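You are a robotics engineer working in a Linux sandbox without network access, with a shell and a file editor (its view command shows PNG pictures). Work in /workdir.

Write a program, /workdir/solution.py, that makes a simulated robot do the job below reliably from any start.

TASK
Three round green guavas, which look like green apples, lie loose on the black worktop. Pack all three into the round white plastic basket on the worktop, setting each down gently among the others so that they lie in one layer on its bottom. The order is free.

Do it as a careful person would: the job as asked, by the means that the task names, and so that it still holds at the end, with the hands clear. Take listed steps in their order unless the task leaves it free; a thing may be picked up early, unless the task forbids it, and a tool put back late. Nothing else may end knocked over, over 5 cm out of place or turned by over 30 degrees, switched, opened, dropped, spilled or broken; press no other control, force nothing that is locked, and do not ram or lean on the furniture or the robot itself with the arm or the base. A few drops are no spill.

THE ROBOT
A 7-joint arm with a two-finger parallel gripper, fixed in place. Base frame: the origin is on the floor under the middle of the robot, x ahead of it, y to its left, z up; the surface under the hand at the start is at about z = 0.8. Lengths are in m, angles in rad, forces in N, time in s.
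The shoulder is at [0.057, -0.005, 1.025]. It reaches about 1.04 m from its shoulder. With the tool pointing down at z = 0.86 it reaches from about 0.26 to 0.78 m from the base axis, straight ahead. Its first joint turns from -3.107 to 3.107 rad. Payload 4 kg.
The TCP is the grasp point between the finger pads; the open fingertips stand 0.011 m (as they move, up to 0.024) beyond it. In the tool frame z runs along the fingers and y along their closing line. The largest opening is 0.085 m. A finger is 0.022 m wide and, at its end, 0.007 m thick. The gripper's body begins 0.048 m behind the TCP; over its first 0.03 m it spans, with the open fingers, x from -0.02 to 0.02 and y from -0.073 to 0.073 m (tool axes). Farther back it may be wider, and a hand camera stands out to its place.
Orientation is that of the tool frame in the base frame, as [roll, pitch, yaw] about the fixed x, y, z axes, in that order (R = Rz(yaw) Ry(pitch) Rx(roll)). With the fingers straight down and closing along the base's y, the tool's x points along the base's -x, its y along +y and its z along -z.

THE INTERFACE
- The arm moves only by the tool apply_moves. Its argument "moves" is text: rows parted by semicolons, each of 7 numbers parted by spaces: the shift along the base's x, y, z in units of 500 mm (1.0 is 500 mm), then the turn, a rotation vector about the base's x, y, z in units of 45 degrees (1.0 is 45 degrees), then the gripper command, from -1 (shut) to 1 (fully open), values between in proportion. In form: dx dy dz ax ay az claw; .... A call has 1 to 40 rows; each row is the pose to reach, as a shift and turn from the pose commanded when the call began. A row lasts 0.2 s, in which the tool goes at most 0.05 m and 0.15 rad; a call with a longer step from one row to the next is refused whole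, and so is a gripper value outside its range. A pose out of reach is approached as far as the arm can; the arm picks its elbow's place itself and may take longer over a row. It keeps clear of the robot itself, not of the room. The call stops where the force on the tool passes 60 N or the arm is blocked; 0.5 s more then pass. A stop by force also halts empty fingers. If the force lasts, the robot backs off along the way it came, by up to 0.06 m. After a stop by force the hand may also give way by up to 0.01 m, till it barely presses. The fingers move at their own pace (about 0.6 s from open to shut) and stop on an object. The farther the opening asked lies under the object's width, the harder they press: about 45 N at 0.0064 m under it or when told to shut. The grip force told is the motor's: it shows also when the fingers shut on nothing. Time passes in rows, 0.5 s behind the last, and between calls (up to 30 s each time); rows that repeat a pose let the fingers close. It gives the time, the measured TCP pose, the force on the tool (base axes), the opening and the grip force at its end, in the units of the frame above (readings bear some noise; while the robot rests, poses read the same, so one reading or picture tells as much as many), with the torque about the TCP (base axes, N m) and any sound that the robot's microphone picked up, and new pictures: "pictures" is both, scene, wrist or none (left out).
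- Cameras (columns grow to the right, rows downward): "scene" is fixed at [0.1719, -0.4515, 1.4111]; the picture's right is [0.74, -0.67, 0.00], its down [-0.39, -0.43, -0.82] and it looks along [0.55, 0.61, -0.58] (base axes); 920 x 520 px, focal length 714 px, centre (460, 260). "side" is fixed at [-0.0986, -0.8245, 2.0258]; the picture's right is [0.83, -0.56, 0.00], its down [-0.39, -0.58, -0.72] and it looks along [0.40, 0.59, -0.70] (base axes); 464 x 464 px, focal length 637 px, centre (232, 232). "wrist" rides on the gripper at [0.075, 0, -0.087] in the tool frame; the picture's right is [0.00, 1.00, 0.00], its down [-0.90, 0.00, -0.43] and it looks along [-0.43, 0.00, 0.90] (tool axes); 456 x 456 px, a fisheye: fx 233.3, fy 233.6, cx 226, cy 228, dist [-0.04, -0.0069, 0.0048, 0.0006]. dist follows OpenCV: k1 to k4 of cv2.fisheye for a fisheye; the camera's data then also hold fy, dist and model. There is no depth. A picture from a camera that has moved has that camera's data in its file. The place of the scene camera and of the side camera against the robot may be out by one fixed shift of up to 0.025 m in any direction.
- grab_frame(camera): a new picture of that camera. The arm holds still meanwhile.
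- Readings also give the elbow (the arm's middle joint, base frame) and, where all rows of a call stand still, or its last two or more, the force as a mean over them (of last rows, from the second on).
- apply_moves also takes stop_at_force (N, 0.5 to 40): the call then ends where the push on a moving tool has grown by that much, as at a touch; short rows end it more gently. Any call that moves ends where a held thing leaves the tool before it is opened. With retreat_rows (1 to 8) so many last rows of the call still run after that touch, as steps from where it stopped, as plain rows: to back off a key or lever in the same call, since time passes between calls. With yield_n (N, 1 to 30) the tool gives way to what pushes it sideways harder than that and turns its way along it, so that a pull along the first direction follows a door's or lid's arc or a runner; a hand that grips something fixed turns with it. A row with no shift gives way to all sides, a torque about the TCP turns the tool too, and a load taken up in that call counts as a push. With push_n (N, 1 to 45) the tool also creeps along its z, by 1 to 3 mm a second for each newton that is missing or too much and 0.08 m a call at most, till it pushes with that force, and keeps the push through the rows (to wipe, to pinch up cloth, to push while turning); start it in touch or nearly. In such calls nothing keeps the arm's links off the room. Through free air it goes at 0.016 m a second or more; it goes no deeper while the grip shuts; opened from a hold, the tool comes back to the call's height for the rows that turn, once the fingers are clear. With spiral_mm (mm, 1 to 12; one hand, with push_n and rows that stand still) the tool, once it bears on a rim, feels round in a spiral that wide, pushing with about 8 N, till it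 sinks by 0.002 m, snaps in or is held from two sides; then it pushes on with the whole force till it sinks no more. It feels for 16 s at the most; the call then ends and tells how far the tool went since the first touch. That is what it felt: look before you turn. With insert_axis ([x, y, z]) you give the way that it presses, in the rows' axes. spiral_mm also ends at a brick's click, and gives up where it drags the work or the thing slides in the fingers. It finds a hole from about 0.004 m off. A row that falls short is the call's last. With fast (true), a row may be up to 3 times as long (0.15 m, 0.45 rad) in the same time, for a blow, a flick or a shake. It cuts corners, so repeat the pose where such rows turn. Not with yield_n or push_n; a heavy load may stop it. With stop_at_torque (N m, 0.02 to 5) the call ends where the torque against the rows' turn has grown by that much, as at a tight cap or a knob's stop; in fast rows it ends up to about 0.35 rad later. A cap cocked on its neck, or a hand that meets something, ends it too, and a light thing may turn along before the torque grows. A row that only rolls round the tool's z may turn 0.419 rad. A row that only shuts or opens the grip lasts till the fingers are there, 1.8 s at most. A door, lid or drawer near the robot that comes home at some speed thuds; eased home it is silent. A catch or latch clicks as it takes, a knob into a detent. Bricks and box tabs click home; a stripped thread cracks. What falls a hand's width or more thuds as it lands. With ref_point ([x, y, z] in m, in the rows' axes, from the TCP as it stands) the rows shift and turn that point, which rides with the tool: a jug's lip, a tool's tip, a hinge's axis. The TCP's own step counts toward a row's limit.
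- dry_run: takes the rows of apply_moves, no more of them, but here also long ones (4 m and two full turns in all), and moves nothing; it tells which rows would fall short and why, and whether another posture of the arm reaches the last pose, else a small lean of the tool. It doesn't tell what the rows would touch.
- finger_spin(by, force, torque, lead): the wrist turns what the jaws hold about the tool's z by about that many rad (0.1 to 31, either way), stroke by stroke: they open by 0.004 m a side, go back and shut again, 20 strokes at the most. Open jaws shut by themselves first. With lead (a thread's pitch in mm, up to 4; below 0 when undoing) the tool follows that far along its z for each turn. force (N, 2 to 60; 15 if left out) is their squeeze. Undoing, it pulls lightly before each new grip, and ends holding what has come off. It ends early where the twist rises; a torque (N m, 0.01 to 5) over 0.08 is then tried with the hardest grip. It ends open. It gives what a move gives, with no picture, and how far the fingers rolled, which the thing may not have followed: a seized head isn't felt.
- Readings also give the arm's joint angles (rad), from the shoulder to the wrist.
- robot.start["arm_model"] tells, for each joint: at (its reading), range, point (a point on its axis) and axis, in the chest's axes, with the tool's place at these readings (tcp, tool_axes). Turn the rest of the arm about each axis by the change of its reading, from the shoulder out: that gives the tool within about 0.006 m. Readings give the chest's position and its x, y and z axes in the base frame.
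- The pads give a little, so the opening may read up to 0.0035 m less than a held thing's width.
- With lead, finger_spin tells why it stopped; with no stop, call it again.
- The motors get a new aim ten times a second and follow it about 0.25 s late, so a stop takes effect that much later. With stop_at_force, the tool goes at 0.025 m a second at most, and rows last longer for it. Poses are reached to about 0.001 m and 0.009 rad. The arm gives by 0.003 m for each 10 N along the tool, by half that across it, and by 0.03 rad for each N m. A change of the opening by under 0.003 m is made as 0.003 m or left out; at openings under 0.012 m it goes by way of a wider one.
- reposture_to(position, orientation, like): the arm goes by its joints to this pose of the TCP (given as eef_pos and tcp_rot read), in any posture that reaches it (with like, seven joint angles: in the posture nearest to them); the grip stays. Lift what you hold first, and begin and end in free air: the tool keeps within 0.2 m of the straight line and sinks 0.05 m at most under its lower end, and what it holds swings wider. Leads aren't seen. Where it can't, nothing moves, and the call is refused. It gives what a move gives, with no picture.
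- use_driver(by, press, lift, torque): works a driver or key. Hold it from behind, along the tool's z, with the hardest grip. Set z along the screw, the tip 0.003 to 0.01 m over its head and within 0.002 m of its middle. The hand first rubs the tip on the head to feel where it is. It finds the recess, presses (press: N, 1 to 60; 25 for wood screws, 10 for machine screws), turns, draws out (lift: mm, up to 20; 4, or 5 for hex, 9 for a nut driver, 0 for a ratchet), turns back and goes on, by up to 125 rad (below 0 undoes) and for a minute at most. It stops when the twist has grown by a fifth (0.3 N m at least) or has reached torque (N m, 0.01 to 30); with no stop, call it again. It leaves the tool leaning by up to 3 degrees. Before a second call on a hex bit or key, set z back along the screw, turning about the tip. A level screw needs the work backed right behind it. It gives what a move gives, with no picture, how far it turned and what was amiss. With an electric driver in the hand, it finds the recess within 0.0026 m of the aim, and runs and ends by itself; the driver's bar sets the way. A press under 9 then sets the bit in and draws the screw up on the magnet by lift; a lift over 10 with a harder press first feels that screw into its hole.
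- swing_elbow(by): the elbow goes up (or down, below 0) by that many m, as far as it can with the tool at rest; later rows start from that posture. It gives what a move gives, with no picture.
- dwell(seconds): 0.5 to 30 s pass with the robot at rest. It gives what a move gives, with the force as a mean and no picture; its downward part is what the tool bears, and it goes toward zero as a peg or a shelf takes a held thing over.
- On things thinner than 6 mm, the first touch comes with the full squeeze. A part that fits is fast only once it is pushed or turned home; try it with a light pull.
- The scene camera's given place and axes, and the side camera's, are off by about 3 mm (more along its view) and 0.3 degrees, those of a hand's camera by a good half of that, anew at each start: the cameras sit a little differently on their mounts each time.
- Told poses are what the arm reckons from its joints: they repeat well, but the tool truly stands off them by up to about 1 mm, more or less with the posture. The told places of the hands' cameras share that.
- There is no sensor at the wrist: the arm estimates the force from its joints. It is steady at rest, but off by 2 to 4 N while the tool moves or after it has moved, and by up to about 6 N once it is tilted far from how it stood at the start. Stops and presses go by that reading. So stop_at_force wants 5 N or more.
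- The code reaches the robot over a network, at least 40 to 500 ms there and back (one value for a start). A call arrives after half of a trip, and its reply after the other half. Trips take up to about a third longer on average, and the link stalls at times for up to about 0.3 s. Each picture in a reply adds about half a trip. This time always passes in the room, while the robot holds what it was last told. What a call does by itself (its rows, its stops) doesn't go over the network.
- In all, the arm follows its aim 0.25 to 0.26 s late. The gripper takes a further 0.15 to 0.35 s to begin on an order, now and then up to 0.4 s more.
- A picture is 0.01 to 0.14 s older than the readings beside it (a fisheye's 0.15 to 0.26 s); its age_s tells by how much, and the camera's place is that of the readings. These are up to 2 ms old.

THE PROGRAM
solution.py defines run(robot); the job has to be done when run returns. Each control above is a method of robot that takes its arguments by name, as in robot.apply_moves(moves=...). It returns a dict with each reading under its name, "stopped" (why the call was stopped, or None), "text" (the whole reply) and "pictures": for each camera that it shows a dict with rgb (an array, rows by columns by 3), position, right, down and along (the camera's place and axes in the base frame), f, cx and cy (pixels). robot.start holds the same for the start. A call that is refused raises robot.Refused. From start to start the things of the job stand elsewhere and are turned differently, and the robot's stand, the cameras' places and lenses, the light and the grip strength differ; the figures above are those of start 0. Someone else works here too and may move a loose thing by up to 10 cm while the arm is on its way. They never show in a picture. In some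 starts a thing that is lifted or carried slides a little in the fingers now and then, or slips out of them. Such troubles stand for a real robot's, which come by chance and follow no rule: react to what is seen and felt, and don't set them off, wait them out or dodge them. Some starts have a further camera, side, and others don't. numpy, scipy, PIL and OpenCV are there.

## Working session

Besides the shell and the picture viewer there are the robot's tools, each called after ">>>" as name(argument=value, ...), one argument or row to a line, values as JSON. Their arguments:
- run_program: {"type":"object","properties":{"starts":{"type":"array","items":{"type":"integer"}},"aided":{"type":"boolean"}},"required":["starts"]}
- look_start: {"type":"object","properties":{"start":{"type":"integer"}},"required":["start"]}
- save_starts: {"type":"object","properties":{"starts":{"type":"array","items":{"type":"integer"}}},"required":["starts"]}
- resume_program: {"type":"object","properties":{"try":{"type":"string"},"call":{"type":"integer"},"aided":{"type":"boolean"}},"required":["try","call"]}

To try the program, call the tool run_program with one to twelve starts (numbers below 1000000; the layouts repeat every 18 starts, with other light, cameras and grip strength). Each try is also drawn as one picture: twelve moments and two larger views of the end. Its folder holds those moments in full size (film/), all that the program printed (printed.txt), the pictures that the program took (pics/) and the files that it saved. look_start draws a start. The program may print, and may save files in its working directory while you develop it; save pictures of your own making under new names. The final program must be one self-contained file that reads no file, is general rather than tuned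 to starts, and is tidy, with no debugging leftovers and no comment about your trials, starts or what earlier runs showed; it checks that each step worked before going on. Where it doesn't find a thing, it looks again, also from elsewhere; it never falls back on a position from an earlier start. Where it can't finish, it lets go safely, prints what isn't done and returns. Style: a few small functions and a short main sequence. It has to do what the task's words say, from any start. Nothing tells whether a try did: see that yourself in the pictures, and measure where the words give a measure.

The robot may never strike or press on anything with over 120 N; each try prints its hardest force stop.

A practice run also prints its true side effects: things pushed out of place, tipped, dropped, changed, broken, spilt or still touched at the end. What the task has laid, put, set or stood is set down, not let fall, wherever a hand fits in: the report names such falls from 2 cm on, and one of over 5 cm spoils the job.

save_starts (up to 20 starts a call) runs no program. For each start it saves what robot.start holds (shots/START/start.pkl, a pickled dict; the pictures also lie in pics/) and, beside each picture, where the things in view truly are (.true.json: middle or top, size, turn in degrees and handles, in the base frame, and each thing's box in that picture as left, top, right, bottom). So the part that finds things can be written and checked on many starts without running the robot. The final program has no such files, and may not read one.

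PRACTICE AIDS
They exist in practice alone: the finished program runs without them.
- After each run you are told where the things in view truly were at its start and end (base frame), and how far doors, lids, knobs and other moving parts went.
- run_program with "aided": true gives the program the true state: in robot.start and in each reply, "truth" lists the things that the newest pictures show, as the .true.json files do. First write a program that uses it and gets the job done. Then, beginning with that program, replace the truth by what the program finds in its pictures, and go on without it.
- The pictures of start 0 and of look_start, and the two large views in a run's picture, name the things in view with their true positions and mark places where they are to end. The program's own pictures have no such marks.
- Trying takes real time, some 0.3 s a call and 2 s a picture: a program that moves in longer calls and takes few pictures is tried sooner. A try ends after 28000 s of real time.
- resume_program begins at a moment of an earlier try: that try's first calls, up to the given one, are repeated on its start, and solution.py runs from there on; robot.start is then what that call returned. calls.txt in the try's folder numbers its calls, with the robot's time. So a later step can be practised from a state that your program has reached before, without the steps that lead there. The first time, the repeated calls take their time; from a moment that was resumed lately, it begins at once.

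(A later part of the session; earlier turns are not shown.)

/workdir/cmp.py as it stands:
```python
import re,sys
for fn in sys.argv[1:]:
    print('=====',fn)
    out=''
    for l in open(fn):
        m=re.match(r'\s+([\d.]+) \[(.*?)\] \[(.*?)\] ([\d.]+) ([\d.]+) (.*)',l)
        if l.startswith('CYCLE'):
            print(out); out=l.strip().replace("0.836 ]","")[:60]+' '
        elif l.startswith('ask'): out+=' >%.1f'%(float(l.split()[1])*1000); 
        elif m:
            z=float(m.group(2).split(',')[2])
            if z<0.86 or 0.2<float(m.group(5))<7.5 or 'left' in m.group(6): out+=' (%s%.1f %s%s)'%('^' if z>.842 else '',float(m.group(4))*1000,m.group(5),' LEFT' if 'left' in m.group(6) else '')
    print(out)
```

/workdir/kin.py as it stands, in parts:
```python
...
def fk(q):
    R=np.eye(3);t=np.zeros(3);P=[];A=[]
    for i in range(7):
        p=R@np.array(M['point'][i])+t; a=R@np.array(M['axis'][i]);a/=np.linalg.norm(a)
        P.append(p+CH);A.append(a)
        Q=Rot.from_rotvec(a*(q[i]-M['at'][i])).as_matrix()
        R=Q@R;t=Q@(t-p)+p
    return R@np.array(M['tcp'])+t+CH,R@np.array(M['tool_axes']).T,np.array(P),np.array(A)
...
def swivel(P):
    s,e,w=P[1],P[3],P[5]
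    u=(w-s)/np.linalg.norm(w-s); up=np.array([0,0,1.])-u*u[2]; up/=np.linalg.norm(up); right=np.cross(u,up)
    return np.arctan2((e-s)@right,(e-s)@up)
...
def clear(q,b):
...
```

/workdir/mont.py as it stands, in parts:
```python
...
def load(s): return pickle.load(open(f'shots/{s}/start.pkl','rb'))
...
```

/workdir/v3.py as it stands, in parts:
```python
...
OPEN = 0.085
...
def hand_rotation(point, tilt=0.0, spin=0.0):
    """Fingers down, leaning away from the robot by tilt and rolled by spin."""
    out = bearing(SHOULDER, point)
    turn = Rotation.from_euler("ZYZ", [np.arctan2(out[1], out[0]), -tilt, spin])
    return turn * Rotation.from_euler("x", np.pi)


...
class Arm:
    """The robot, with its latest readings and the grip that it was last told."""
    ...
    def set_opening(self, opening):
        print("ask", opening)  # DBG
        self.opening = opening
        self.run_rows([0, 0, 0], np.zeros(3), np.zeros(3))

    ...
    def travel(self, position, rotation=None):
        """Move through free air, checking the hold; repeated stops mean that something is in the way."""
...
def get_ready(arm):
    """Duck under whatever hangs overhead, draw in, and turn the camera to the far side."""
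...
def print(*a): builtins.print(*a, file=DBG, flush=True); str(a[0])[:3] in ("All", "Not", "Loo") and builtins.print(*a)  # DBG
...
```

>>> run_program(
  starts=[23,1,4,5,6,8,9,10],
)

```text
start 23: the program ran to its end; ended at 175 s after 110 calls; force stops 0; side effects: none; picture: runs/014_start23/film.png
truly, at the start (base frame, m): guava middle [0.519, -0.208, 0.835], turned 100.0 degrees; guava basket top [0.771, 0.071, 0.804], turned -135.0 degrees; guava middle [0.508, 0.019, 0.833], turned -147.0 degrees; guava middle [0.411, 0.169, 0.835], turned 126.0 degrees; hob plus key middle [0.336, 0.357, 0.806], slid to -0.0 (shut 0.0, open 0.002); second ring key middle [0.421, 0.272, 0.806], slid to -0.0 (shut 0.0, open 0.002); hob power key middle [0.293, 0.4, 0.806], slid to -0.0 (shut 0.0, open 0.002); hob minus key middle [0.251, 0.442, 0.806], slid to -0.0 (shut 0.0, open 0.002); kettle switch middle [0.32, 0.638, 0.844], turned to 0.0 degrees (shut 0.0, open 14.0); first ring key middle [0.166, 0.527, 0.806], slid to -0.0 (shut 0.0, open 0.002); bag of greens middle [0.724, 0.345, 0.893]; glass kettle middle [0.329, 0.715, 0.929], turned -97.0 degrees; kettle lid middle [0.334, 0.743, 1.039], turned to -0.0 degrees (shut 0.0, open 82.0); kettle base middle [0.334, 0.748, 0.817], turned -97.0 degrees
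truly, at the end (base frame, m): guava middle [0.734, 0.068, 0.839], turned -152.0 degrees; guava basket top [0.771, 0.071, 0.804], turned -135.0 degrees; guava middle [0.803, 0.04, 0.837], turned -65.0 degrees; guava middle [0.785, 0.12, 0.839], turned -16.0 degrees; plastic basket middle [0.771, 0.071, 0.83], turned -135.0 degrees; sugar jar lid middle [0.912, 0.184, 0.944], turned -85.0 degrees; pepper jar lid middle [0.865, -0.118, 0.944], turned -100.0 degrees; sugar jar middle [0.912, 0.184, 0.874], turned -85.0 degrees; salt jar lid middle [0.938, -0.035, 0.944], turned -60.0 degrees; pepper jar middle [0.865, -0.118, 0.874], turned -100.0 degrees; salt jar middle [0.938, -0.035, 0.874], turned -60.0 degrees; bag of greens middle [0.724, 0.345, 0.893]; fish sauce bottle middle [0.983, 0.099, 0.934], turned -95.0 degrees; fish sauce bottle cap middle [0.983, 0.099, 1.063], turned -95.0 degrees; fried shallots jar middle [0.903, 0.288, 0.88], turned -75.0 degrees; net of ginger middle [0.911, 0.297, 1.061], turned -45.0 degrees
truly, parts that move: hob plus key slides from 0 (shut) to 2 (open) mm: -0 at the start, -0 to -0 on the way, -0 at the end; second ring key slides from 0 (shut) to 2 (open) mm: -0 at the start, -0 to -0 on the way, -0 at the end; hob power key slides from 0 (shut) to 2 (open) mm: -0 at the start, -0 to -0 on the way, -0 at the end; hob minus key slides from 0 (shut) to 2 (open) mm: -0 at the start, -0 to -0 on the way, -0 at the end; kettle switch turns from 0 (shut) to 14 (open) degrees: 0 at the start, 0 to 0 on the way, 0 at the end; first ring key slides from 0 (shut) to 2 (open) mm: -0 at the start, -0 to -0 on the way, -0 at the end; kettle lid turns from 0 (shut) to 82 (open) degrees: -0 at the start, -0 to -0 on the way, -0 at the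 end; flask carrying handle turns from -130 (shut) to 0 (open) degrees: 0 at the start, 0 to 0 on the way, 0 at the end
All three guavas lie on the basket's bottom.

start 1: the program ran to its end; ended at 207 s after 118 calls; force stops 0; side effects: none; picture: runs/014_start1/film.png
truly, at the start (base frame, m): guava middle [0.615, -0.087, 0.835], turned 95.0 degrees; guava basket top [0.771, 0.071, 0.804], turned -135.0 degrees; guava middle [0.489, 0.066, 0.833], turned 108.0 degrees; guava middle [0.314, 0.225, 0.835], turned -131.0 degrees; second ring key middle [0.421, 0.272, 0.806], slid to -0.0 (shut 0.0, open 0.002); hob plus key middle [0.336, 0.357, 0.806], slid to -0.0 (shut 0.0, open 0.002); hob power key middle [0.293, 0.4, 0.806], slid to -0.0 (shut 0.0, open 0.002); hob minus key middle [0.251, 0.442, 0.806], slid to -0.0 (shut 0.0, open 0.002); first ring key middle [0.166, 0.527, 0.806], slid to -0.0 (shut 0.0, open 0.002); bag of dried onions middle [0.516, 0.124, 1.46], turned -135.0 degrees; hood visor middle [0.198, 0.353, 1.437], turned to -0.0 degrees (shut 0.0, open 70.0); bag of greens middle [0.724, 0.345, 0.893]; kettle switch middle [0.32, 0.638, 0.844], turned to 0.0 degrees (shut 0.0, open 14.0)
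truly, at the end (base frame, m): guava middle [0.79, 0.118, 0.839], turned -17.0 degrees; guava basket top [0.771, 0.071, 0.804], turned -135.0 degrees; guava middle [0.801, 0.044, 0.837], turned -8.0 degrees; guava middle [0.728, 0.074, 0.839], turned -152.0 degrees; plastic basket middle [0.771, 0.071, 0.83], turned -135.0 degrees; sugar jar lid middle [0.912, 0.184, 0.944], turned -85.0 degrees; pepper jar lid middle [0.865, -0.118, 0.944], turned -100.0 degrees; salt jar lid middle [0.938, -0.035, 0.944], turned -60.0 degrees; sugar jar middle [0.912, 0.184, 0.874], turned -85.0 degrees; pepper jar middle [0.865, -0.118, 0.874], turned -100.0 degrees; salt jar middle [0.938, -0.035, 0.874], turned -60.0 degrees; fish sauce bottle middle [0.983, 0.099, 0.934], turned -95.0 degrees; bag of greens middle [0.724, 0.345, 0.893]; fish sauce bottle cap middle [0.983, 0.099, 1.063], turned -95.0 degrees; fried shallots jar middle [0.903, 0.288, 0.88], turned -75.0 degrees; net of ginger middle [0.911, 0.297, 1.061], turned -45.0 degrees
truly, parts that move: second ring key slides from 0 (shut) to 2 (open) mm: -0 at the start, -0 to -0 on the way, -0 at the end; hob plus key slides from 0 (shut) to 2 (open) mm: -0 at the start, -0 to -0 on the way, -0 at the end; hob power key slides from 0 (shut) to 2 (open) mm: -0 at the start, -0 to -0 on the way, -0 at the end; hob minus key slides from 0 (shut) to 2 (open) mm: -0 at the start, -0 to -0 on the way, -0 at the end; first ring key slides from 0 (shut) to 2 (open) mm: -0 at the start, -0 to -0 on the way, -0 at the end; hood visor turns from 0 (shut) to 70 (open) degrees: -0 at the start, -0 to -0 on the way, -0 at the end; kettle switch turns from 0 (shut) to 14 (open) degrees: 0 at the start, 0 to 0 on the way, 0 at the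 end; flask carrying handle turns from -130 (shut) to 0 (open) degrees: 0 at the start, 0 to 0 on the way, 0 at the end
All three guavas lie on the basket's bottom.

start 4: the program ran to its end; ended at 205 s after 116 calls; force stops 0; side effects: onion bag was pushed out of place; picture: runs/014_start4/film.png
truly, at the start (base frame, m): guava middle [0.526, -0.195, 0.835], turned -139.0 degrees; guava basket top [0.735, 0.035, 0.804], turned -135.0 degrees; guava middle [0.439, 0.06, 0.833], turned -141.0 degrees; guava middle [0.287, 0.181, 0.835], turned 100.0 degrees; hob plus key middle [0.301, 0.322, 0.806], slid to -0.0 (shut 0.0, open 0.002); hob power key middle [0.258, 0.364, 0.806], slid to -0.0 (shut 0.0, open 0.002); hob minus key middle [0.216, 0.407, 0.806], slid to -0.0 (shut 0.0, open 0.002); second ring key middle [0.385, 0.237, 0.806], slid to -0.0 (shut 0.0, open 0.002); kettle switch middle [0.285, 0.603, 0.844], turned to 0.0 degrees (shut 0.0, open 14.0); first ring key middle [0.131, 0.491, 0.806], slid to -0.0 (shut 0.0, open 0.002); glass kettle middle [0.294, 0.679, 0.929], turned -97.0 degrees; kettle lid middle [0.298, 0.708, 1.039], turned to -0.0 degrees (shut 0.0, open 82.0); bag of greens middle [0.689, 0.31, 0.893]; kettle base middle [0.298, 0.713, 0.817], turned -97.0 degrees
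truly, at the end (base frame, m): guava middle [0.762, -0.003, 0.839], turned -101.0 degrees; guava basket top [0.735, 0.035, 0.804], turned -135.0 degrees; guava middle [0.757, 0.077, 0.837], turned 166.0 degrees; guava middle [0.692, 0.04, 0.839], turned 30.0 degrees; plastic basket middle [0.735, 0.035, 0.83], turned -135.0 degrees; sugar jar lid middle [0.877, 0.148, 0.944], turned -85.0 degrees; pepper jar lid middle [0.829, -0.153, 0.944], turned -100.0 degrees; sugar jar middle [0.877, 0.148, 0.874], turned -85.0 degrees; salt jar lid middle [0.902, -0.071, 0.944], turned -60.0 degrees; pepper jar middle [0.829, -0.153, 0.874], turned -100.0 degrees; salt jar middle [0.902, -0.071, 0.874], turned -60.0 degrees; bag of greens middle [0.689, 0.31, 0.893]; fish sauce bottle middle [0.948, 0.064, 0.934], turned -95.0 degrees; fish sauce bottle cap middle [0.948, 0.064, 1.063], turned -95.0 degrees; fried shallots jar middle [0.868, 0.252, 0.88], turned -75.0 degrees; net of ginger middle [0.876, 0.261, 1.061], turned -45.0 degrees
truly, parts that move: hob plus key slides from 0 (shut) to 2 (open) mm: -0 at the start, -0 to -0 on the way, -0 at the end; hob power key slides from 0 (shut) to 2 (open) mm: -0 at the start, -0 to -0 on the way, -0 at the end; hob minus key slides from 0 (shut) to 2 (open) mm: -0 at the start, -0 to -0 on the way, -0 at the end; second ring key slides from 0 (shut) to 2 (open) mm: -0 at the start, -0 to -0 on the way, -0 at the end; kettle switch turns from 0 (shut) to 14 (open) degrees: 0 at the start, 0 to 0 on the way, 0 at the end; first ring key slides from 0 (shut) to 2 (open) mm: -0 at the start, -0 to -0 on the way, -0 at the end; kettle lid turns from 0 (shut) to 82 (open) degrees: -0 at the start, -0 to -0 on the way, -0 at the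 end
All three guavas lie on the basket's bottom.

start 5: the program ran to its end; ended at 186 s after 112 calls; force stops 0; side effects: none; picture: runs/014_start5/film.png
truly, at the start (base frame, m): guava middle [0.519, -0.208, 0.835], turned 100.0 degrees; guava basket top [0.771, 0.071, 0.804], turned -135.0 degrees; guava middle [0.508, 0.019, 0.833], turned -147.0 degrees; guava middle [0.411, 0.169, 0.835], turned 126.0 degrees; flask carrying handle middle [0.756, -0.346, 1.027], turned to 0.0 degrees (shut -130.0, open 0.0); plastic bowl middle [0.743, -0.247, 0.827], turned -135.0 degrees
truly, at the end (base frame, m): guava middle [0.721, 0.061, 0.839], turned 143.0 degrees; guava basket top [0.771, 0.071, 0.804], turned -135.0 degrees; guava middle [0.804, 0.036, 0.837], turned -73.0 degrees; guava middle [0.79, 0.117, 0.839], turned -15.0 degrees; plastic basket middle [0.771, 0.071, 0.83], turned -135.0 degrees; sugar jar lid middle [0.912, 0.184, 0.944], turned -85.0 degrees; pepper jar lid middle [0.865, -0.118, 0.944], turned -100.0 degrees; salt jar lid middle [0.938, -0.035, 0.944], turned -60.0 degrees; sugar jar middle [0.912, 0.184, 0.874], turned -85.0 degrees; pepper jar middle [0.865, -0.118, 0.874], turned -100.0 degrees; salt jar middle [0.938, -0.035, 0.874], turned -60.0 degrees; fish sauce bottle middle [0.983, 0.099, 0.934], turned -95.0 degrees; bag of greens middle [0.724, 0.345, 0.893]; fish sauce bottle cap middle [0.983, 0.099, 1.063], turned -95.0 degrees; fried shallots jar middle [0.903, 0.288, 0.88], turned -75.0 degrees; net of ginger middle [0.911, 0.297, 1.061], turned -45.0 degrees
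truly, parts that move: flask carrying handle turns from -130 (shut) to 0 (open) degrees: 0 at the start, 0 to 0 on the way, 0 at the end; second ring key slides from 0 (shut) to 2 (open) mm: -0 at the start, -0 to -0 on the way, -0 at the end; hob plus key slides from 0 (shut) to 2 (open) mm: -0 at the start, -0 to -0 on the way, -0 at the end; hob power key slides from 0 (shut) to 2 (open) mm: -0 at the start, -0 to -0 on the way, -0 at the end; hob minus key slides from 0 (shut) to 2 (open) mm: -0 at the start, -0 to -0 on the way, -0 at the end; first ring key slides from 0 (shut) to 2 (open) mm: -0 at the start, -0 to -0 on the way, -0 at the end; kettle switch turns from 0 (shut) to 14 (open) degrees: 0 at the start, 0 to 0 on the way, 0 at the end
All three guavas lie on the basket's bottom.

start 6: the program ran to its end; ended at 177 s after 112 calls; force stops 0; side effects: none; picture: runs/014_start6/film.png
truly, at the start (base frame, m): guava middle [0.572, -0.107, 0.835], turned 29.0 degrees; guava basket top [0.771, 0.071, 0.804], turned -135.0 degrees; guava middle [0.488, 0.061, 0.833], turned 157.0 degrees; guava middle [0.346, 0.176, 0.835], turned 139.0 degrees; hob plus key middle [0.336, 0.357, 0.806], slid to -0.0 (shut 0.0, open 0.002); hob power key middle [0.293, 0.4, 0.806], slid to -0.0 (shut 0.0, open 0.002); hob minus key middle [0.251, 0.442, 0.806], slid to -0.0 (shut 0.0, open 0.002); second ring key middle [0.421, 0.272, 0.806], slid to -0.0 (shut 0.0, open 0.002); first ring key middle [0.166, 0.527, 0.806], slid to -0.0 (shut 0.0, open 0.002); kettle switch middle [0.32, 0.638, 0.844], turned to 0.0 degrees (shut 0.0, open 14.0); glass kettle middle [0.33, 0.714, 0.929], turned -97.0 degrees; kettle lid middle [0.334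, 0.743, 1.039], turned to -0.0 degrees (shut 0.0, open 82.0); bag of greens middle [0.724, 0.345, 0.893]; hood visor middle [0.198, 0.353, 1.437], turned to -0.0 degrees (shut 0.0, open 70.0); kettle base middle [0.334, 0.748, 0.817], turned -97.0 degrees
truly, at the end (base frame, m): guava middle [0.793, 0.113, 0.839], turned -17.0 degrees; guava basket top [0.771, 0.071, 0.804], turned -135.0 degrees; guava middle [0.787, 0.029, 0.837], turned -83.0 degrees; guava middle [0.723, 0.076, 0.839], turned 27.0 degrees; plastic basket middle [0.771, 0.071, 0.83], turned -135.0 degrees; sugar jar lid middle [0.912, 0.184, 0.944], turned -85.0 degrees; pepper jar lid middle [0.865, -0.118, 0.944], turned -100.0 degrees; salt jar lid middle [0.938, -0.035, 0.944], turned -60.0 degrees; sugar jar middle [0.912, 0.184, 0.874], turned -85.0 degrees; pepper jar middle [0.865, -0.118, 0.874], turned -100.0 degrees; salt jar middle [0.938, -0.035, 0.874], turned -60.0 degrees; bag of greens middle [0.724, 0.345, 0.893]; fish sauce bottle middle [0.983, 0.099, 0.934], turned -95.0 degrees; fish sauce bottle cap middle [0.983, 0.099, 1.063], turned -95.0 degrees; fried shallots jar middle [0.903, 0.288, 0.88], turned -75.0 degrees; net of ginger middle [0.911, 0.296, 1.061], turned -45.0 degrees
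truly, parts that move: hob plus key slides from 0 (shut) to 2 (open) mm: -0 at the start, -0 to -0 on the way, -0 at the end; hob power key slides from 0 (shut) to 2 (open) mm: -0 at the start, -0 to -0 on the way, -0 at the end; hob minus key slides from 0 (shut) to 2 (open) mm: -0 at the start, -0 to -0 on the way, -0 at the end; second ring key slides from 0 (shut) to 2 (open) mm: -0 at the start, -0 to -0 on the way, -0 at the end; first ring key slides from 0 (shut) to 2 (open) mm: -0 at the start, -0 to -0 on the way, -0 at the end; kettle switch turns from 0 (shut) to 14 (open) degrees: 0 at the start, 0 to 0 on the way, 0 at the end; kettle lid turns from 0 (shut) to 82 (open) degrees: -0 at the start, -0 to -0 on the way, -0 at the end; hood visor turns from 0 (shut) to 70 (open) degrees: -0 at the start, -0 to -0 on the way, -0 at the end
All three guavas lie on the basket's bottom.

start 8: the program ran to its end; ended at 188 s after 118 calls; force stops 0; side effects: guava broken; picture: runs/014_start8/film.png
truly, at the start (base frame, m): guava middle [0.559, -0.148, 0.835], turned 16.0 degrees; guava basket top [0.735, 0.035, 0.804], turned -135.0 degrees; guava middle [0.433, -0.211, 0.833], turned -84.0 degrees; guava middle [0.301, 0.159, 0.835], turned 32.0 degrees; second ring key middle [0.385, 0.237, 0.806], slid to -0.0 (shut 0.0, open 0.002); hob plus key middle [0.3, 0.322, 0.806], slid to -0.0 (shut 0.0, open 0.002); hob power key middle [0.258, 0.364, 0.806], slid to -0.0 (shut 0.0, open 0.002); hob minus key middle [0.216, 0.407, 0.806], slid to -0.0 (shut 0.0, open 0.002); bag of greens middle [0.689, 0.31, 0.893]; kettle switch middle [0.285, 0.603, 0.844], turned to 0.0 degrees (shut 0.0, open 14.0); first ring key middle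 [0.131, 0.491, 0.806], slid to -0.0 (shut 0.0, open 0.002); glass kettle middle [0.294, 0.679, 0.929], turned -97.0 degrees; kettle lid middle [0.298, 0.708, 1.039], turned to -0.0 degrees (shut 0.0, open 82.0); kettle base middle [0.298, 0.713, 0.817], turned -97.0 degrees
truly, at the end (base frame, m): guava middle [0.73, -0.008, 0.834], turned 91.0 degrees; guava basket top [0.735, 0.035, 0.804], turned -135.0 degrees; guava middle [0.78, 0.056, 0.837], turned -121.0 degrees; guava middle [0.704, 0.066, 0.839], turned 0.0 degrees; plastic basket middle [0.735, 0.035, 0.83], turned -135.0 degrees; sugar jar lid middle [0.877, 0.149, 0.944], turned -85.0 degrees; pepper jar lid middle [0.829, -0.153, 0.944], turned -100.0 degrees; sugar jar middle [0.877, 0.149, 0.874], turned -85.0 degrees; salt jar lid middle [0.902, -0.071, 0.944], turned -60.0 degrees; pepper jar middle [0.829, -0.153, 0.874], turned -100.0 degrees; salt jar middle [0.902, -0.071, 0.874], turned -60.0 degrees; bag of greens middle [0.689, 0.31, 0.893]; fish sauce bottle middle [0.948, 0.064, 0.934], turned -95.0 degrees; fish sauce bottle cap middle [0.948, 0.064, 1.063], turned -95.0 degrees; fried shallots jar middle [0.868, 0.253, 0.88], turned -75.0 degrees; net of ginger middle [0.876, 0.261, 1.061], turned -45.0 degrees
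truly, parts that move: second ring key slides from 0 (shut) to 2 (open) mm: -0 at the start, -0 to -0 on the way, -0 at the end; hob plus key slides from 0 (shut) to 2 (open) mm: -0 at the start, -0 to -0 on the way, -0 at the end; hob power key slides from 0 (shut) to 2 (open) mm: -0 at the start, -0 to -0 on the way, -0 at the end; hob minus key slides from 0 (shut) to 2 (open) mm: -0 at the start, -0 to -0 on the way, -0 at the end; kettle switch turns from 0 (shut) to 14 (open) degrees: 0 at the start, 0 to 0 on the way, 0 at the end; first ring key slides from 0 (shut) to 2 (open) mm: -0 at the start, -0 to -0 on the way, -0 at the end; kettle lid turns from 0 (shut) to 82 (open) degrees: -0 at the start, -0 to -0 on the way, -0 at the end; flask carrying handle turns from -130 (shut) to 0 (open) degrees: 0 at the start, 0 to 0 on the way, 0 at the end
All three guavas lie on the basket's bottom.

start 9: the program ran to its end; ended at 190 s after 112 calls; force stops 0; side effects: none; picture: runs/014_start9/film.png
truly, at the start (base frame, m): guava middle [0.613, -0.075, 0.835], turned -73.0 degrees; guava basket top [0.771, 0.071, 0.804], turned -135.0 degrees; guava middle [0.535, 0.009, 0.833], turned -96.0 degrees; guava middle [0.45, 0.108, 0.835], turned -8.0 degrees; second ring key middle [0.421, 0.272, 0.806], slid to -0.0 (shut 0.0, open 0.002); hob plus key middle [0.336, 0.357, 0.806], slid to -0.0 (shut 0.0, open 0.002); hob power key middle [0.293, 0.4, 0.806], slid to -0.0 (shut 0.0, open 0.002); hob minus key middle [0.251, 0.442, 0.806], slid to -0.0 (shut 0.0, open 0.002); bag of greens middle [0.724, 0.345, 0.893]; first ring key middle [0.166, 0.527, 0.806], slid to -0.0 (shut 0.0, open 0.002); kettle switch middle [0.32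, 0.638, 0.844], turned to 0.0 degrees (shut 0.0, open 14.0); bag of dried onions middle [0.516, 0.124, 1.46], turned -135.0 degrees
truly, at the end (base frame, m): guava middle [0.761, 0.032, 0.834], turned 92.0 degrees; guava basket top [0.771, 0.071, 0.804], turned -135.0 degrees; guava middle [0.813, 0.087, 0.837], turned -124.0 degrees; guava middle [0.736, 0.101, 0.839], turned -7.0 degrees; plastic basket middle [0.771, 0.071, 0.83], turned -135.0 degrees; sugar jar lid middle [0.912, 0.184, 0.944], turned -85.0 degrees; pepper jar lid middle [0.865, -0.118, 0.944], turned -100.0 degrees; salt jar lid middle [0.938, -0.035, 0.944], turned -60.0 degrees; sugar jar middle [0.912, 0.184, 0.874], turned -85.0 degrees; pepper jar middle [0.865, -0.118, 0.874], turned -100.0 degrees; salt jar middle [0.938, -0.035, 0.874], turned -60.0 degrees; bag of greens middle [0.724, 0.345, 0.893]; fish sauce bottle middle [0.983, 0.099, 0.934], turned -95.0 degrees; fried shallots jar middle [0.903, 0.288, 0.88], turned -75.0 degrees; sealed still water bottle middle [1.018, 0.007, 0.935], turned -95.0 degrees; plastic bowl middle [0.742, -0.247, 0.827], turned -135.0 degrees
truly, parts that move: second ring key slides from 0 (shut) to 2 (open) mm: -0 at the start, -0 to -0 on the way, -0 at the end; hob plus key slides from 0 (shut) to 2 (open) mm: -0 at the start, -0 to -0 on the way, -0 at the end; hob power key slides from 0 (shut) to 2 (open) mm: -0 at the start, -0 to -0 on the way, -0 at the end; hob minus key slides from 0 (shut) to 2 (open) mm: -0 at the start, -0 to -0 on the way, -0 at the end; first ring key slides from 0 (shut) to 2 (open) mm: -0 at the start, -0 to -0 on the way, -0 at the end; kettle switch turns from 0 (shut) to 14 (open) degrees: 0 at the start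, 0 to 0 on the way, 0 at the end; flask carrying handle turns from -130 (shut) to 0 (open) degrees: 0 at the start, 0 to 0 on the way, 0 at the end
All three guavas lie on the basket's bottom.

start 10: the program ran to its end; ended at 208 s after 130 calls; force stops 0; side effects: onion bag was pushed out of place; picture: runs/014_start10/film.png
truly, at the start (base frame, m): guava middle [0.521, -0.166, 0.835], turned -129.0 degrees; guava basket top [0.735, 0.035, 0.804], turned -135.0 degrees; guava middle [0.45, 0.027, 0.833], turned 69.0 degrees; guava middle [0.349, 0.166, 0.835], turned -64.0 degrees; second ring key middle [0.385, 0.237, 0.806], slid to -0.0 (shut 0.0, open 0.002); hob plus key middle [0.301, 0.322, 0.806], slid to -0.0 (shut 0.0, open 0.002); hob power key middle [0.258, 0.364, 0.806], slid to -0.0 (shut 0.0, open 0.002); bag of dried onions middle [0.481, 0.088, 1.46], turned -135.0 degrees; hob minus key middle [0.216, 0.407, 0.806], slid to -0.0 (shut 0.0, open 0.002); bag of greens middle [0.689, 0.31, 0.893]
truly, at the end (base frame, m): guava middle [0.779, 0.001, 0.839], turned 160.0 degrees; guava basket top [0.736, 0.035, 0.804], turned -135.0 degrees; guava middle [0.752, 0.088, 0.837], turned -6.0 degrees; guava middle [0.699, 0.023, 0.839], turned -152.0 degrees; plastic basket middle [0.736, 0.035, 0.83], turned -135.0 degrees; sugar jar lid middle [0.877, 0.148, 0.944], turned -85.0 degrees; pepper jar lid middle [0.829, -0.153, 0.944], turned -100.0 degrees; sugar jar middle [0.877, 0.148, 0.874], turned -85.0 degrees; salt jar lid middle [0.902, -0.071, 0.944], turned -60.0 degrees; pepper jar middle [0.829, -0.153, 0.874], turned -100.0 degrees; salt jar middle [0.902, -0.071, 0.874], turned -60.0 degrees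; bag of greens middle [0.689, 0.31, 0.893]; fish sauce bottle middle [0.948, 0.064, 0.934], turned -95.0 degrees; fish sauce bottle cap middle [0.948, 0.064, 1.063], turned -95.0 degrees; fried shallots jar middle [0.868, 0.252, 0.88], turned -75.0 degrees; net of ginger middle [0.876, 0.261, 1.061], turned -45.0 degrees
truly, parts that move: second ring key slides from 0 (shut) to 2 (open) mm: -0 at the start, -0 to -0 on the way, -0 at the end; hob plus key slides from 0 (shut) to 2 (open) mm: -0 at the start, -0 to -0 on the way, -0 at the end; hob power key slides from 0 (shut) to 2 (open) mm: -0 at the start, -0 to -0 on the way, -0 at the end; hob minus key slides from 0 (shut) to 2 (open) mm: -0 at the start, -0 to -0 on the way, -0 at the end; flask carrying handle turns from -130 (shut) to 0 (open) degrees: 0 at the start, 0 to 0 on the way, 0 at the end; kettle switch turns from 0 (shut) to 14 (open) degrees: 0 at the start, 0 to 0 on the way, 0 at the end; first ring key slides from 0 (shut) to 2 (open) mm: -0 at the start, -0 to -0 on the way, -0 at the end
All three guavas lie on the basket's bottom.
```

```bash
cd /workdir && python cmp.py runs/014_start*/dbg.txt | cut -c1-330; cat kin.py; head -12 runs/014_start4/dbg.txt; head -8 runs/014_start4/calls.txt | cut -c1-200
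```

```text
===== runs/014_start1/dbg.txt

CYCLE [ 0.6151 -0.0884  0.834 ] w 73.2 dir 165  (85.3 0.1) >63.7 (67.1 6.8) >63.7 (67.1 6.2) >60.5 (66.0 11.5) (^65.5 11.9) (^65.5 12.4) (^65.5 11.5) (^66.0 12.2) >85.0 (^85.3 0.0)
CYCLE [0.4885 0.067  0.834 ] w 67.8 dir 158  (85.3 0.0) >58.3 (63.2 10.2) (^62.9 9.3) (^62.4 9.1) >85.0 (^85.3 0.5)
CYCLE [0.3133 0.2264 0.834 ] w 73.3 dir 116  (85.3 0.0) >63.8 (66.8 6.4) >63.8 (66.8 6.7) >60.6 (65.5 11.5) (^65.5 11.6) (^65.5 11.7) >85.0 (^85.3 0.0)
===== runs/014_start10/dbg.txt

CYCLE [0.4521 0.027  0.834 ] w 67.8 dir 118  (85.1 0.1) >58.3 (62.1 12.4) (^62.1 12.2) (^62.1 12.0) >85.0 (^85.1 0.2)
CYCLE [ 0.5233 -0.1651  0.834 ] w 73.2 dir 120  (85.1 0.0) >63.7 (66.5 8.1) (^66.5 8.4) (^66.5 9.0) (^66.5 8.9) (^66.5 8.7) >85.0 (^85.1 0.3)
CYCLE [0.3488 0.1676 0.834 ] w 73.4 dir 5  (85.1 0.1) >63.9 (66.5 8.2) (^66.5 7.5) (^66.5 7.3) >63.9 (^66.5 7.0) >60.7 (^64.4 13.2) (^64.4 13.7) (^64.4 13.4) >85.0 (^85.1 0.0)
===== runs/014_start23/dbg.txt

CYCLE [0.5079 0.0241 0.834 ] w 66.1 dir 67  (85.1 0.1) >56.6 (60.7 10.5) (^60.5 11.4) (60.5 11.1) >85.0 (85.1 0.1)
CYCLE [0.4109 0.1713 0.834 ] w 72.9 dir 16  (84.7 0.0) >63.4 (66.4 8.3) (^66.4 7.8) (^66.4 9.7) >85.0 (^85.1 0.1)
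CYCLE [ 0.5207 -0.2073  0.834 ] w 72.9 dir 165  (85.1 0.1) >63.4 (66.9 10.2) (^66.4 9.9) (^66.0 9.7) >85.0 (^85.1 0.0)
===== runs/014_start4/dbg.txt

CYCLE [0.4369 0.0612 0.834 ] w 68.3 dir 94  (85.2 0.0) >58.8 (62.4 9.8) (^61.9 9.7) (61.9 9.9) >85.0 (85.2 0.5)
CYCLE [ 0.5258 -0.1919  0.834 ] w 74.0 dir 107  (84.8 0.0) >64.5 (67.2 6.9) >64.5 (67.2 7.8) (^66.8 6.6) >64.5 (^66.8 6.4) >61.3 (^65.3 15.2) (^65.3 15.2) >85.0 (^85.2 0.0)
CYCLE [0.2855 0.1799 0.834 ] w 73.5 dir 168  (85.2 0.0) >64.0 (66.8 7.7) (^66.5 6.8) >64.0 (^66.5 7.5) (^66.5 7.1) >64.0 (^66.5 7.3) >60.8 (^64.0 12.9) >85.0 (^85.2 0.1)
===== runs/014_start5/dbg.txt

CYCLE [0.509 0.023 0.834] w 66.6 dir 72  (85.3 0.0) >57.1 (60.9 12.4) (^60.5 11.6) (^60.9 11.6) >85.0 (^85.3 0.6)
CYCLE [0.4128 0.1707 0.834 ] w 74.1 dir 15  (85.3 0.0) >64.6 (66.6 6.4) >64.6 (66.6 6.3) >61.4 (64.9 14.9) (^64.3 13.9) (^64.3 14.2) >85.0 (^85.3 0.0)
CYCLE [ 0.5209 -0.2078  0.834 ] w 73.9 dir 45  (85.3 0.1) >64.4 (68.0 12.5) (^67.7 11.2) (^67.3 10.5) >85.0 (^85.3 0.0)
===== runs/014_start6/dbg.txt

CYCLE [ 0.5698 -0.1082  0.834 ] w 73.6 dir 103  (85.1 0.1) >64.1 (67.1 11.4) (^67.1 11.3) (^67.1 11.5) >85.0 (^85.1 0.1)
CYCLE [0.4875 0.0621 0.834 ] w 67.5 dir 33  (85.1 0.1) >58.0 (60.7 12.7) (^60.7 11.3) (60.7 11.3) >85.0 (85.1 0.1)
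CYCLE [0.3466 0.1755 0.834 ] w 73.0 dir 21  (85.1 0.1) >63.5 (66.9 12.1) (^66.9 11.9) (^66.4 11.0) >85.0 (^85.1 0.1)
===== runs/014_start8/dbg.txt

CYCLE [ 0.5606 -0.1485  0.834 ] w 73.3 dir 83  (85.1 0.0) >63.8 (66.4 9.1) (^66.4 8.4) (66.4 9.3) >85.0 (85.1 0.1)
CYCLE [ 0.4359 -0.2123  0.834 ] w 67.8 dir 145  (84.8 0.0) >58.3 (60.5 8.5) (^60.5 7.6) (59.5 6.6) >85.0 (85.1 0.0)
CYCLE [0.3014 0.1596 0.834 ] w 74.2 dir 103  (85.1 0.0) >64.7 (68.8 0.1 LEFT) >64.7 (65.3 0.7) >57.9 (60.8 12.4) (^60.8 12.1) (^60.8 12.2) >85.0 (^85.1 0.1)
===== runs/014_start9/dbg.txt

CYCLE [ 0.6121 -0.0746  0.834 ] w 73.2 dir 177  (85.1 0.0) >63.7 (67.0 7.7) (^66.2 7.7) (66.2 7.7) >85.0 (85.1 0.5)
CYCLE [0.5338 0.0085 0.834 ] w 67.6 dir 136  (85.1 0.1) >58.1 (62.5 12.0) (^62.2 11.1) (62.2 10.9) >85.0 (85.1 0.1)
CYCLE [0.4487 0.1075 0.834 ] w 72.9 dir 60  (85.1 0.0) >63.4 (66.2 8.3) (^65.9 8.1) (^66.2 8.2) >85.0 (^84.7 0.2)
import pickle,json,numpy as np
from scipy.spatial.transform import Rotation as Rot
from scipy.optimize import least_squares
M=pickle.load(open('/workdir/shots/0/start.pkl','rb'))['arm_model']
CH=np.array([0,0,1.0248])
def fk(q):
    R=np.eye(3);t=np.zeros(3);P=[];A=[]
    for i in range(7):
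        p=R@np.array(M['point'][i])+t; a=R@np.array(M['axis'][i]);a/=np.linalg.norm(a)
        P.append(p+CH);A.append(a)
        Q=Rot.from_rotvec(a*(q[i]-M['at'][i])).as_matrix()
        R=Q@R;t=Q@(t-p)+p
    return R@np.array(M['tcp'])+t+CH,R@np.array(M['tool_axes']).T,np.array(P),np.array(A)
def hand(az,tilt,spin=0):
    return Rot.from_euler('ZYZ',[az,-tilt,spin]).as_matrix()@np.diag([1.,-1,-1])
def swivel(P):
    s,e,w=P[1],P[3],P[5]
    u=(w-s)/np.linalg.norm(w-s); up=np.array([0,0,1.])-u*u[2]; up/=np.linalg.norm(up); right=np.cross(u,up)
    return np.arctan2((e-s)@right,(e-s)@up)
def ik(p,R,sw,q0):
    def f(q):
        a,B,P,_=fk(q); return np.r_[a-p,.3*Rot.from_matrix(B@R.T).as_rotvec(),.2*(swivel(P)-sw)]
    return least_squares(f,q0).x
def clear(q,b):
    "clearance of links to onion bag and hood; b basket xy"
    p,R,P,_=fk(q)
    pts=np.vstack([np.linspace(P[1],P[3],12),np.linspace(P[3],P[5],12),np.linspace(P[5],P[6],6)])
    o=np.array([b[0]-.255,b[1]+.053])
    d=np.hypot(np.linalg.norm(pts[:,:2]-o,axis=1),np.maximum(1.375-pts[:,2],0))-.072-.05
    u=(pts[:,0]+pts[:,1]-(b[0]+b[1]-.291))/2**.5
    v=((pts[:,1]-pts[:,0])-(b[1]-b[0]+.855))/2**.5
    h1=np.linalg.norm([np.maximum(np.abs(u)-.01,0),np.maximum(np.abs(v)-.3,0),np.maximum(1.412-pts[:,2],0)],axis=0)
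    h2=np.linalg.norm([np.maximum(-u-.04,0),np.maximum(np.abs(v)-.35,0),np.maximum(1.46-pts[:,2],0)],axis=0)
    return d.min(),np.minimum(h1,h2).min()-.06
if __name__=='__main__':
    np.set_printoptions(precision=3,suppress=True)
    for s in range(38):
        d=pickle.load(open(f'shots/{s}/start.pkl','rb'))
        b=[t for t in json.load(open(f'shots/{s}/pics/000_scene.true.json'))['things'] if t['name']=='guava basket'][0]['top']
        p,R,P,_=fk(d['joint angles'])
        print(s,p-d['eef_pos'],P[3]-d['elbow'],round(np.degrees(swivel(P))),np.array(clear(d['joint angles'],b)))
    for p,t,sw in(((.38,-.06,.93),0,20),((.42,-.06,.93),0,20),((.42,-.06,.93),0,30),((.5,-.06,.95),25,30)):
        q=ik(np.array(p),hand(0,np.radians(t)),np.radians(sw),[-.5,.4,-.5,1.8,.2,1,0]);print(q,fk(q)[2][3],clear(q,(.735,.035)))
    1.5 [0.3621, 0.406, 0.9397] [0.6, 1.0, -0.2] 0.0852 0.1  []
    7.1 [0.3804, -0.0603, 0.9406] [0.0, 0.8, -1.3] 0.0852 0.0  []
    18.4 [0.52, -0.0395, 0.9697] [0.8, 0.4, 0.7] 0.0852 0.1  []
  basket [0.7339 0.0374 0.86  ] 0.8166666666666667
    21.7 [0.6639, 0.0335, 0.9553] [1.2, 0.0, 0.1] 0.0852 0.1  []
  basket [0.7338 0.0371 0.86  ] 0.8333333333333334
INSIDE []
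    25.1 [0.5196, -0.0404, 0.9698] [0.9, 2.5, 0.0] 0.0852 0.1  []
    29.4 [0.3899, 0.21, 0.9402] [0.9, 0.2, 0.9] 0.0852 0.1  []
  loose [array([ 0.5261, -0.1901,  0.836 ]), array([0.4415, 0.0629, 0.836 ]), array([0.2886, 0.1844, 0.836 ])]
    32.8 [0.3826, 0.0534, 0.9244] [0.7, 0.2, -0.6] 0.0852 0.1  []
    34.8 [0.4007, 0.0497, 0.9249] [-0.3, -0.3, -1.0] 0.0852 0.0  []
1 1.5 s apply_moves
2 7.1 s apply_moves
3 15.7 s reposture_to
4 18.4 s apply_moves
5 18.7 s grab_frame
6 21.7 s apply_moves
7 22.1 s grab_frame
8 25.1 s apply_moves
```

View /workdir/runs/014_start4/film.png

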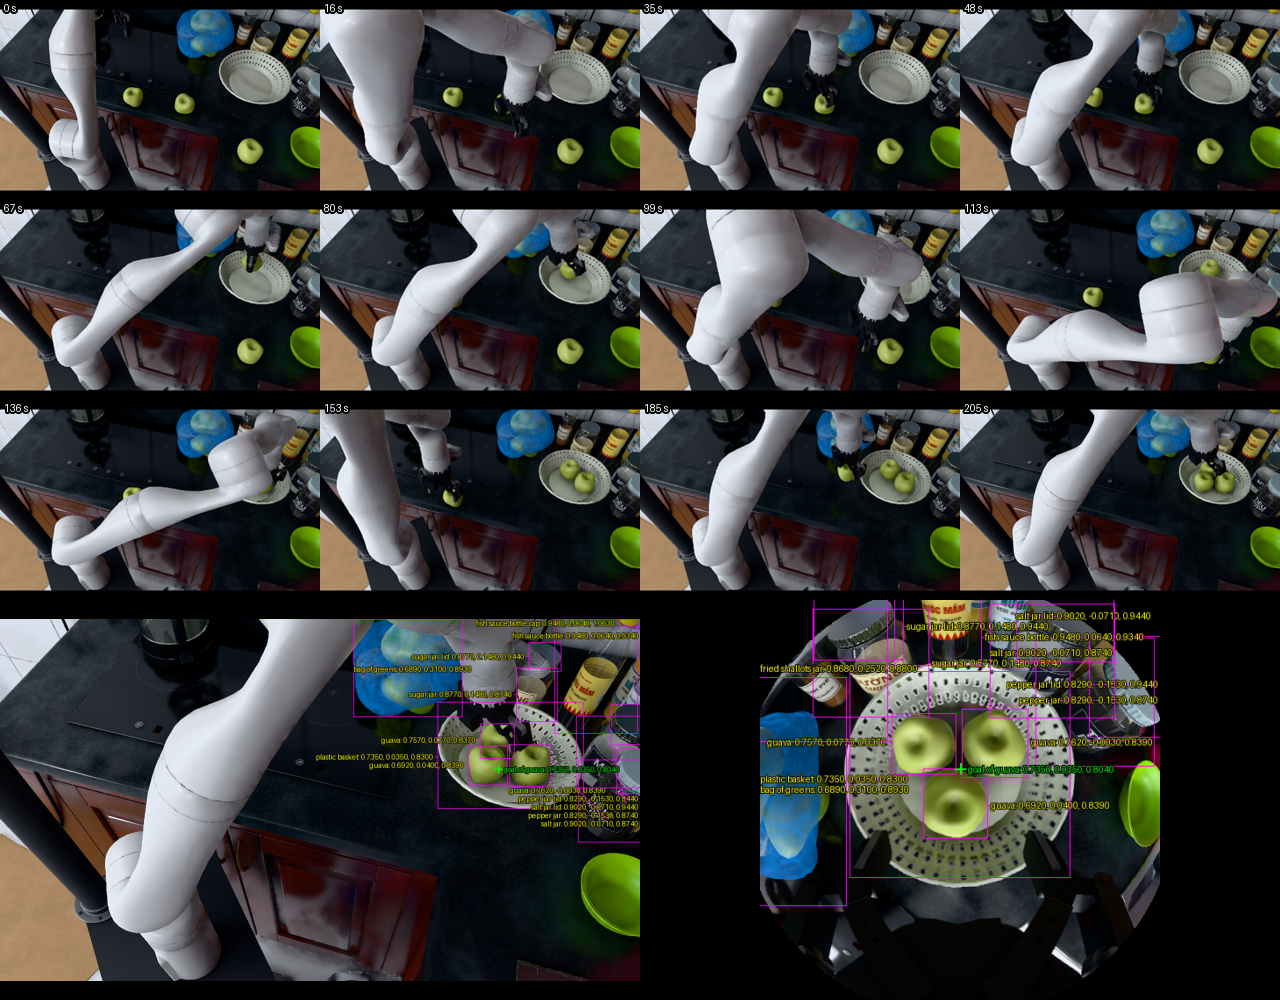

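```bash
cd /workdir && cat > t_cl.py <<'E'
import pickle,glob,sys,json,numpy as np
from kin import *
np.set_printoptions(precision=3,suppress=True,linewidth=200)
for d in sorted(glob.glob(sys.argv[1])):
    s=int(d.split('start')[1])%18
    b=[t for t in json.load(open(f'shots/{s}/pics/000_scene.true.json'))['things'] if t['name']=='guava basket'][0]['top']
    L=pickle.load(open(d+'/log.pkl','rb'))
    C=np.array([clear(st['joint angles'],b) for st,_ in L]); W=[round(np.degrees(swivel(fk(st['joint angles'])[2]))) for st,_ in L]
    k=C[:,0].argmin(); j=C[:,1].argmin()
    print(d[5:],b[:2],'onion %.3f'%C[k,0],L[k][0]['eef_pos'],L[k][0]['elbow'],'hood %.3f'%C[j,1],'swivel',min(W),max(W))
    if len(sys.argv)>2:
        for (st,_),c,w in zip(L,C,W): print('    ',st['time'],st['eef_pos'],st['elbow'],np.array(st['joint angles']),c,w)
E
python t_cl.py 'runs/014_*'; python t_cl.py 'runs/013_*'; python t_cl.py runs/014_start4 v | awk 'NR%2==1' | cut -c1-170
```

```text
014_start1 [0.771, 0.071] onion 0.032 [0.7009, 0.0645, 0.9551] [0.3101, -0.084, 1.3521] hood 0.088 swivel 11 46
014_start10 [0.735, 0.035] onion 0.015 [0.7516, 0.0768, 0.9242] [0.376, -0.04, 1.2991] hood 0.074 swivel 3 35
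014_start23 [0.771, 0.071] onion 0.031 [0.7734, 0.1186, 0.924] [0.3991, -0.018, 1.2741] hood 0.089 swivel 13 47
014_start4 [0.735, 0.035] onion 0.009 [0.6638, 0.0333, 0.9556] [0.266, -0.047, 1.3891] hood 0.074 swivel -15 43
014_start5 [0.771, 0.071] onion 0.032 [0.7025, 0.0675, 0.9547] [0.3141, -0.0881, 1.3488] hood 0.090 swivel 14 46
014_start6 [0.771, 0.071] onion 0.031 [0.7012, 0.0646, 0.9557] [0.3091, -0.0821, 1.3539] hood 0.105 swivel 7 46
014_start8 [0.735, 0.035] onion 0.020 [0.6945, 0.0648, 0.9252] [0.3411, -0.0799, 1.328] hood 0.074 swivel 7 43
014_start9 [0.771, 0.071] onion 0.026 [0.7278, 0.101, 0.9252] [0.366, -0.0447, 1.3098] hood 0.097 swivel 14 46
013_start0 [0.841, 0.071] onion 0.037 [0.7726, 0.0653, 0.9558] [0.362, -0.079, 1.3069] hood 0.090 swivel 14 45
013_start21 [0.771, 0.071] onion 0.026 [0.7724, 0.1201, 0.925] [0.3939, -0.0089, 1.2799] hood 0.058 swivel 14 43
013_start22 [0.735, 0.035] onion 0.021 [0.6677, 0.0336, 0.9545] [0.2789, -0.0981, 1.3702] hood 0.073 swivel 8 47
013_start23 [0.771, 0.071] onion 0.032 [0.7002, 0.0664, 0.9545] [0.31, -0.086, 1.3519] hood 0.088 swivel 14 49
013_start3 [0.771, 0.071] onion 0.028 [0.7052, 0.0689, 0.9546] [0.311, -0.071, 1.3548] hood 0.059 swivel 14 48
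013_start7 [0.735, 0.035] onion 0.010 [0.6635, 0.0316, 0.9551] [0.268, -0.056, 1.3862] hood 0.080 swivel -10 46
014_start4 [0.735, 0.035] onion 0.009 [0.6638, 0.0333, 0.9556] [0.266, -0.047, 1.3891] hood 0.074 swivel -15 43
     21.7 [0.6639, 0.0335, 0.9553] [0.276, -0.098, 1.373] [-0.394  0.607 -0.716  1.592  0.677  0.698 -0.527] [0.02  0.107] 25
     29.4 [0.3899, 0.21, 0.9402] [0.1699, -0.041, 1.4289] [-0.286  0.297 -1.038  2.112  0.518  0.634 -0.515] [0.101 0.074] 18
     34.8 [0.4007, 0.0497, 0.9249] [0.1879, -0.095, 1.4139] [-0.588  0.4   -0.953  1.988  0.394  0.955 -0.398] [0.044 0.097] 22
     39.0 [0.3447, 0.0817, 0.9242] [0.152, -0.07, 1.4289] [-0.578  0.291 -1.03   2.122  0.318  0.894 -0.469] [0.073 0.096] 17
     43.2 [0.3445, 0.0172, 0.9243] [0.122, -0.079, 1.433] [-0.819  0.255 -1.028  2.15   0.279  0.88  -0.209] [0.085 0.123] 15
     48.0 [0.4368, 0.0621, 0.8986] [0.236, -0.0901, 1.396] [-0.436  0.501 -0.836  1.925  0.468  0.92  -0.559] [0.042 0.1  ] 23
     64.4 [0.7468, 0.0789, 0.9245] [0.3729, -0.0391, 1.303] [-0.103  0.853 -0.49   1.073  0.456  1.005 -1.213] [0.012 0.114] 23
     83.0 [0.5204, -0.0394, 0.9701] [0.135, -0.0839, 1.4299] [-0.773  0.281 -0.826  2.012  0.469  0.524 -0.431] [0.075 0.129] 14
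     92.6 [0.4704, -0.1679, 0.9249] [0.1932, -0.1713, 1.3861] [-0.876  0.55  -0.738  1.693  0.422  1.056 -0.38 ] [0.163 0.202] 23
     96.8 [0.476, -0.1332, 0.9252] [0.201, -0.1551, 1.3889] [-0.798  0.532 -0.728  1.716  0.408  1.042 -0.452] [0.134 0.18 ] 22
     101.1 [0.4206, -0.165, 0.9253] [0.1531, -0.1541, 1.4049] [-0.99   0.454 -0.768  1.847  0.372  0.979 -0.319] [0.173 0.204] 20
     105.4 [0.4762, -0.1967, 0.9247] [0.1951, -0.1839, 1.3788] [-0.906  0.581 -0.726  1.639  0.435  1.079 -0.333] [0.186 0.218] 24
     126.7 [0.6038, 0.0303, 0.9554] [0.2291, -0.092, 1.3991] [-0.463  0.485 -0.74   1.792  0.66   0.611 -0.567] [0.028 0.103] 21
     145.1 [0.6634, 0.0332, 0.9544] [0.2759, -0.098, 1.373] [-0.396  0.607 -0.717  1.595  0.686  0.698 -0.532] [0.021 0.107] 25
     153.4 [0.2424, 0.1423, 0.9246] [0.091, -0.0348, 1.443] [-0.621  0.124 -1.353  2.281  0.166  0.846 -0.185] [0.159 0.109] 8
     157.4 [0.2436, 0.1659, 0.9245] [0.1229, -0.0369, 1.439] [-0.4    0.187 -1.255  2.243  0.237  0.86  -0.351] [0.159 0.098] 13
     162.2 [0.1877, 0.1345, 0.9249] [-0.0271, 0.0261, 1.4361] [-0.386 -0.204 -0.981  2.388 -0.216  0.885  0.209] [0.205 0.139] -15
     166.4 [0.2441, 0.103, 0.9248] [0.0348, 0.0021, 1.4451] [-0.386 -0.045 -0.841  2.335 -0.04   0.841  0.227] [0.152 0.125] -3
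     188.9 [0.604, 0.0304, 0.9544] [0.22, -0.048, 1.4111] [-0.253  0.414 -0.419  1.803  0.363  0.529 -0.319] [0.023 0.084] 11
     204.0 [0.6638, 0.0333, 0.9556] [0.266, -0.047, 1.3891] [-0.199  0.531 -0.379  1.599  0.347  0.616 -0.278] [0.009 0.08 ] 12
```

```bash
cd /workdir && cat v3.py > solution.py && cat >> solution.py <<'E'

def run(robot):
    np.set_printoptions(precision=3, suppress=True); global DBG; DBG = open("dbg.txt", "w")
    arm = Arm(robot); S=[]
    def note(t): S.append((t,{k:v for k,v in arm.state.items() if k!='pictures'}))
    get_ready(arm); note('home')
    def go(p,t,name,spin=0):
        p=np.array(p); arm.travel(p,hand_rotation(p,t,spin)); note(name)
    def swing(by):
        arm.state=robot.swing_elbow(by=by); note('swing %g'%by)
    go((.52,-.04,.97),.45,'look1')
    arm.set_opening(OPEN); note('rest')
    arm.state=robot.dwell(seconds=5); note('dwell')
    swing(-.1)
    arm.state=robot.dwell(seconds=5); note('dwell')
    go((.6,.03,.955),.45,'a')
    go((.664,.033,.955),.45,'basket')
    go((.75,.08,.925),.3,'slot',1.2)
    go((.664,.033,.955),.45,'basket')
    go((.52,-.04,.97),.45,'look1')
    go((.39,.21,.94),.3,'look2')
    go((.25,.14,.925),0,'near')
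    go((.19,.13,.925),0,'nearer')
    go((.52,.1,.925),.2,'beside')
    swing(-.15)
    go((.6,.03,.955),.45,'a')
    go((.75,.08,.925),.3,'slot',1.2)
    go((.75,.0,.925),.3,'slot',-1.2)
    import pickle; pickle.dump(S, open("log.pkl", "wb"))
E
```

```text
(no output)
```

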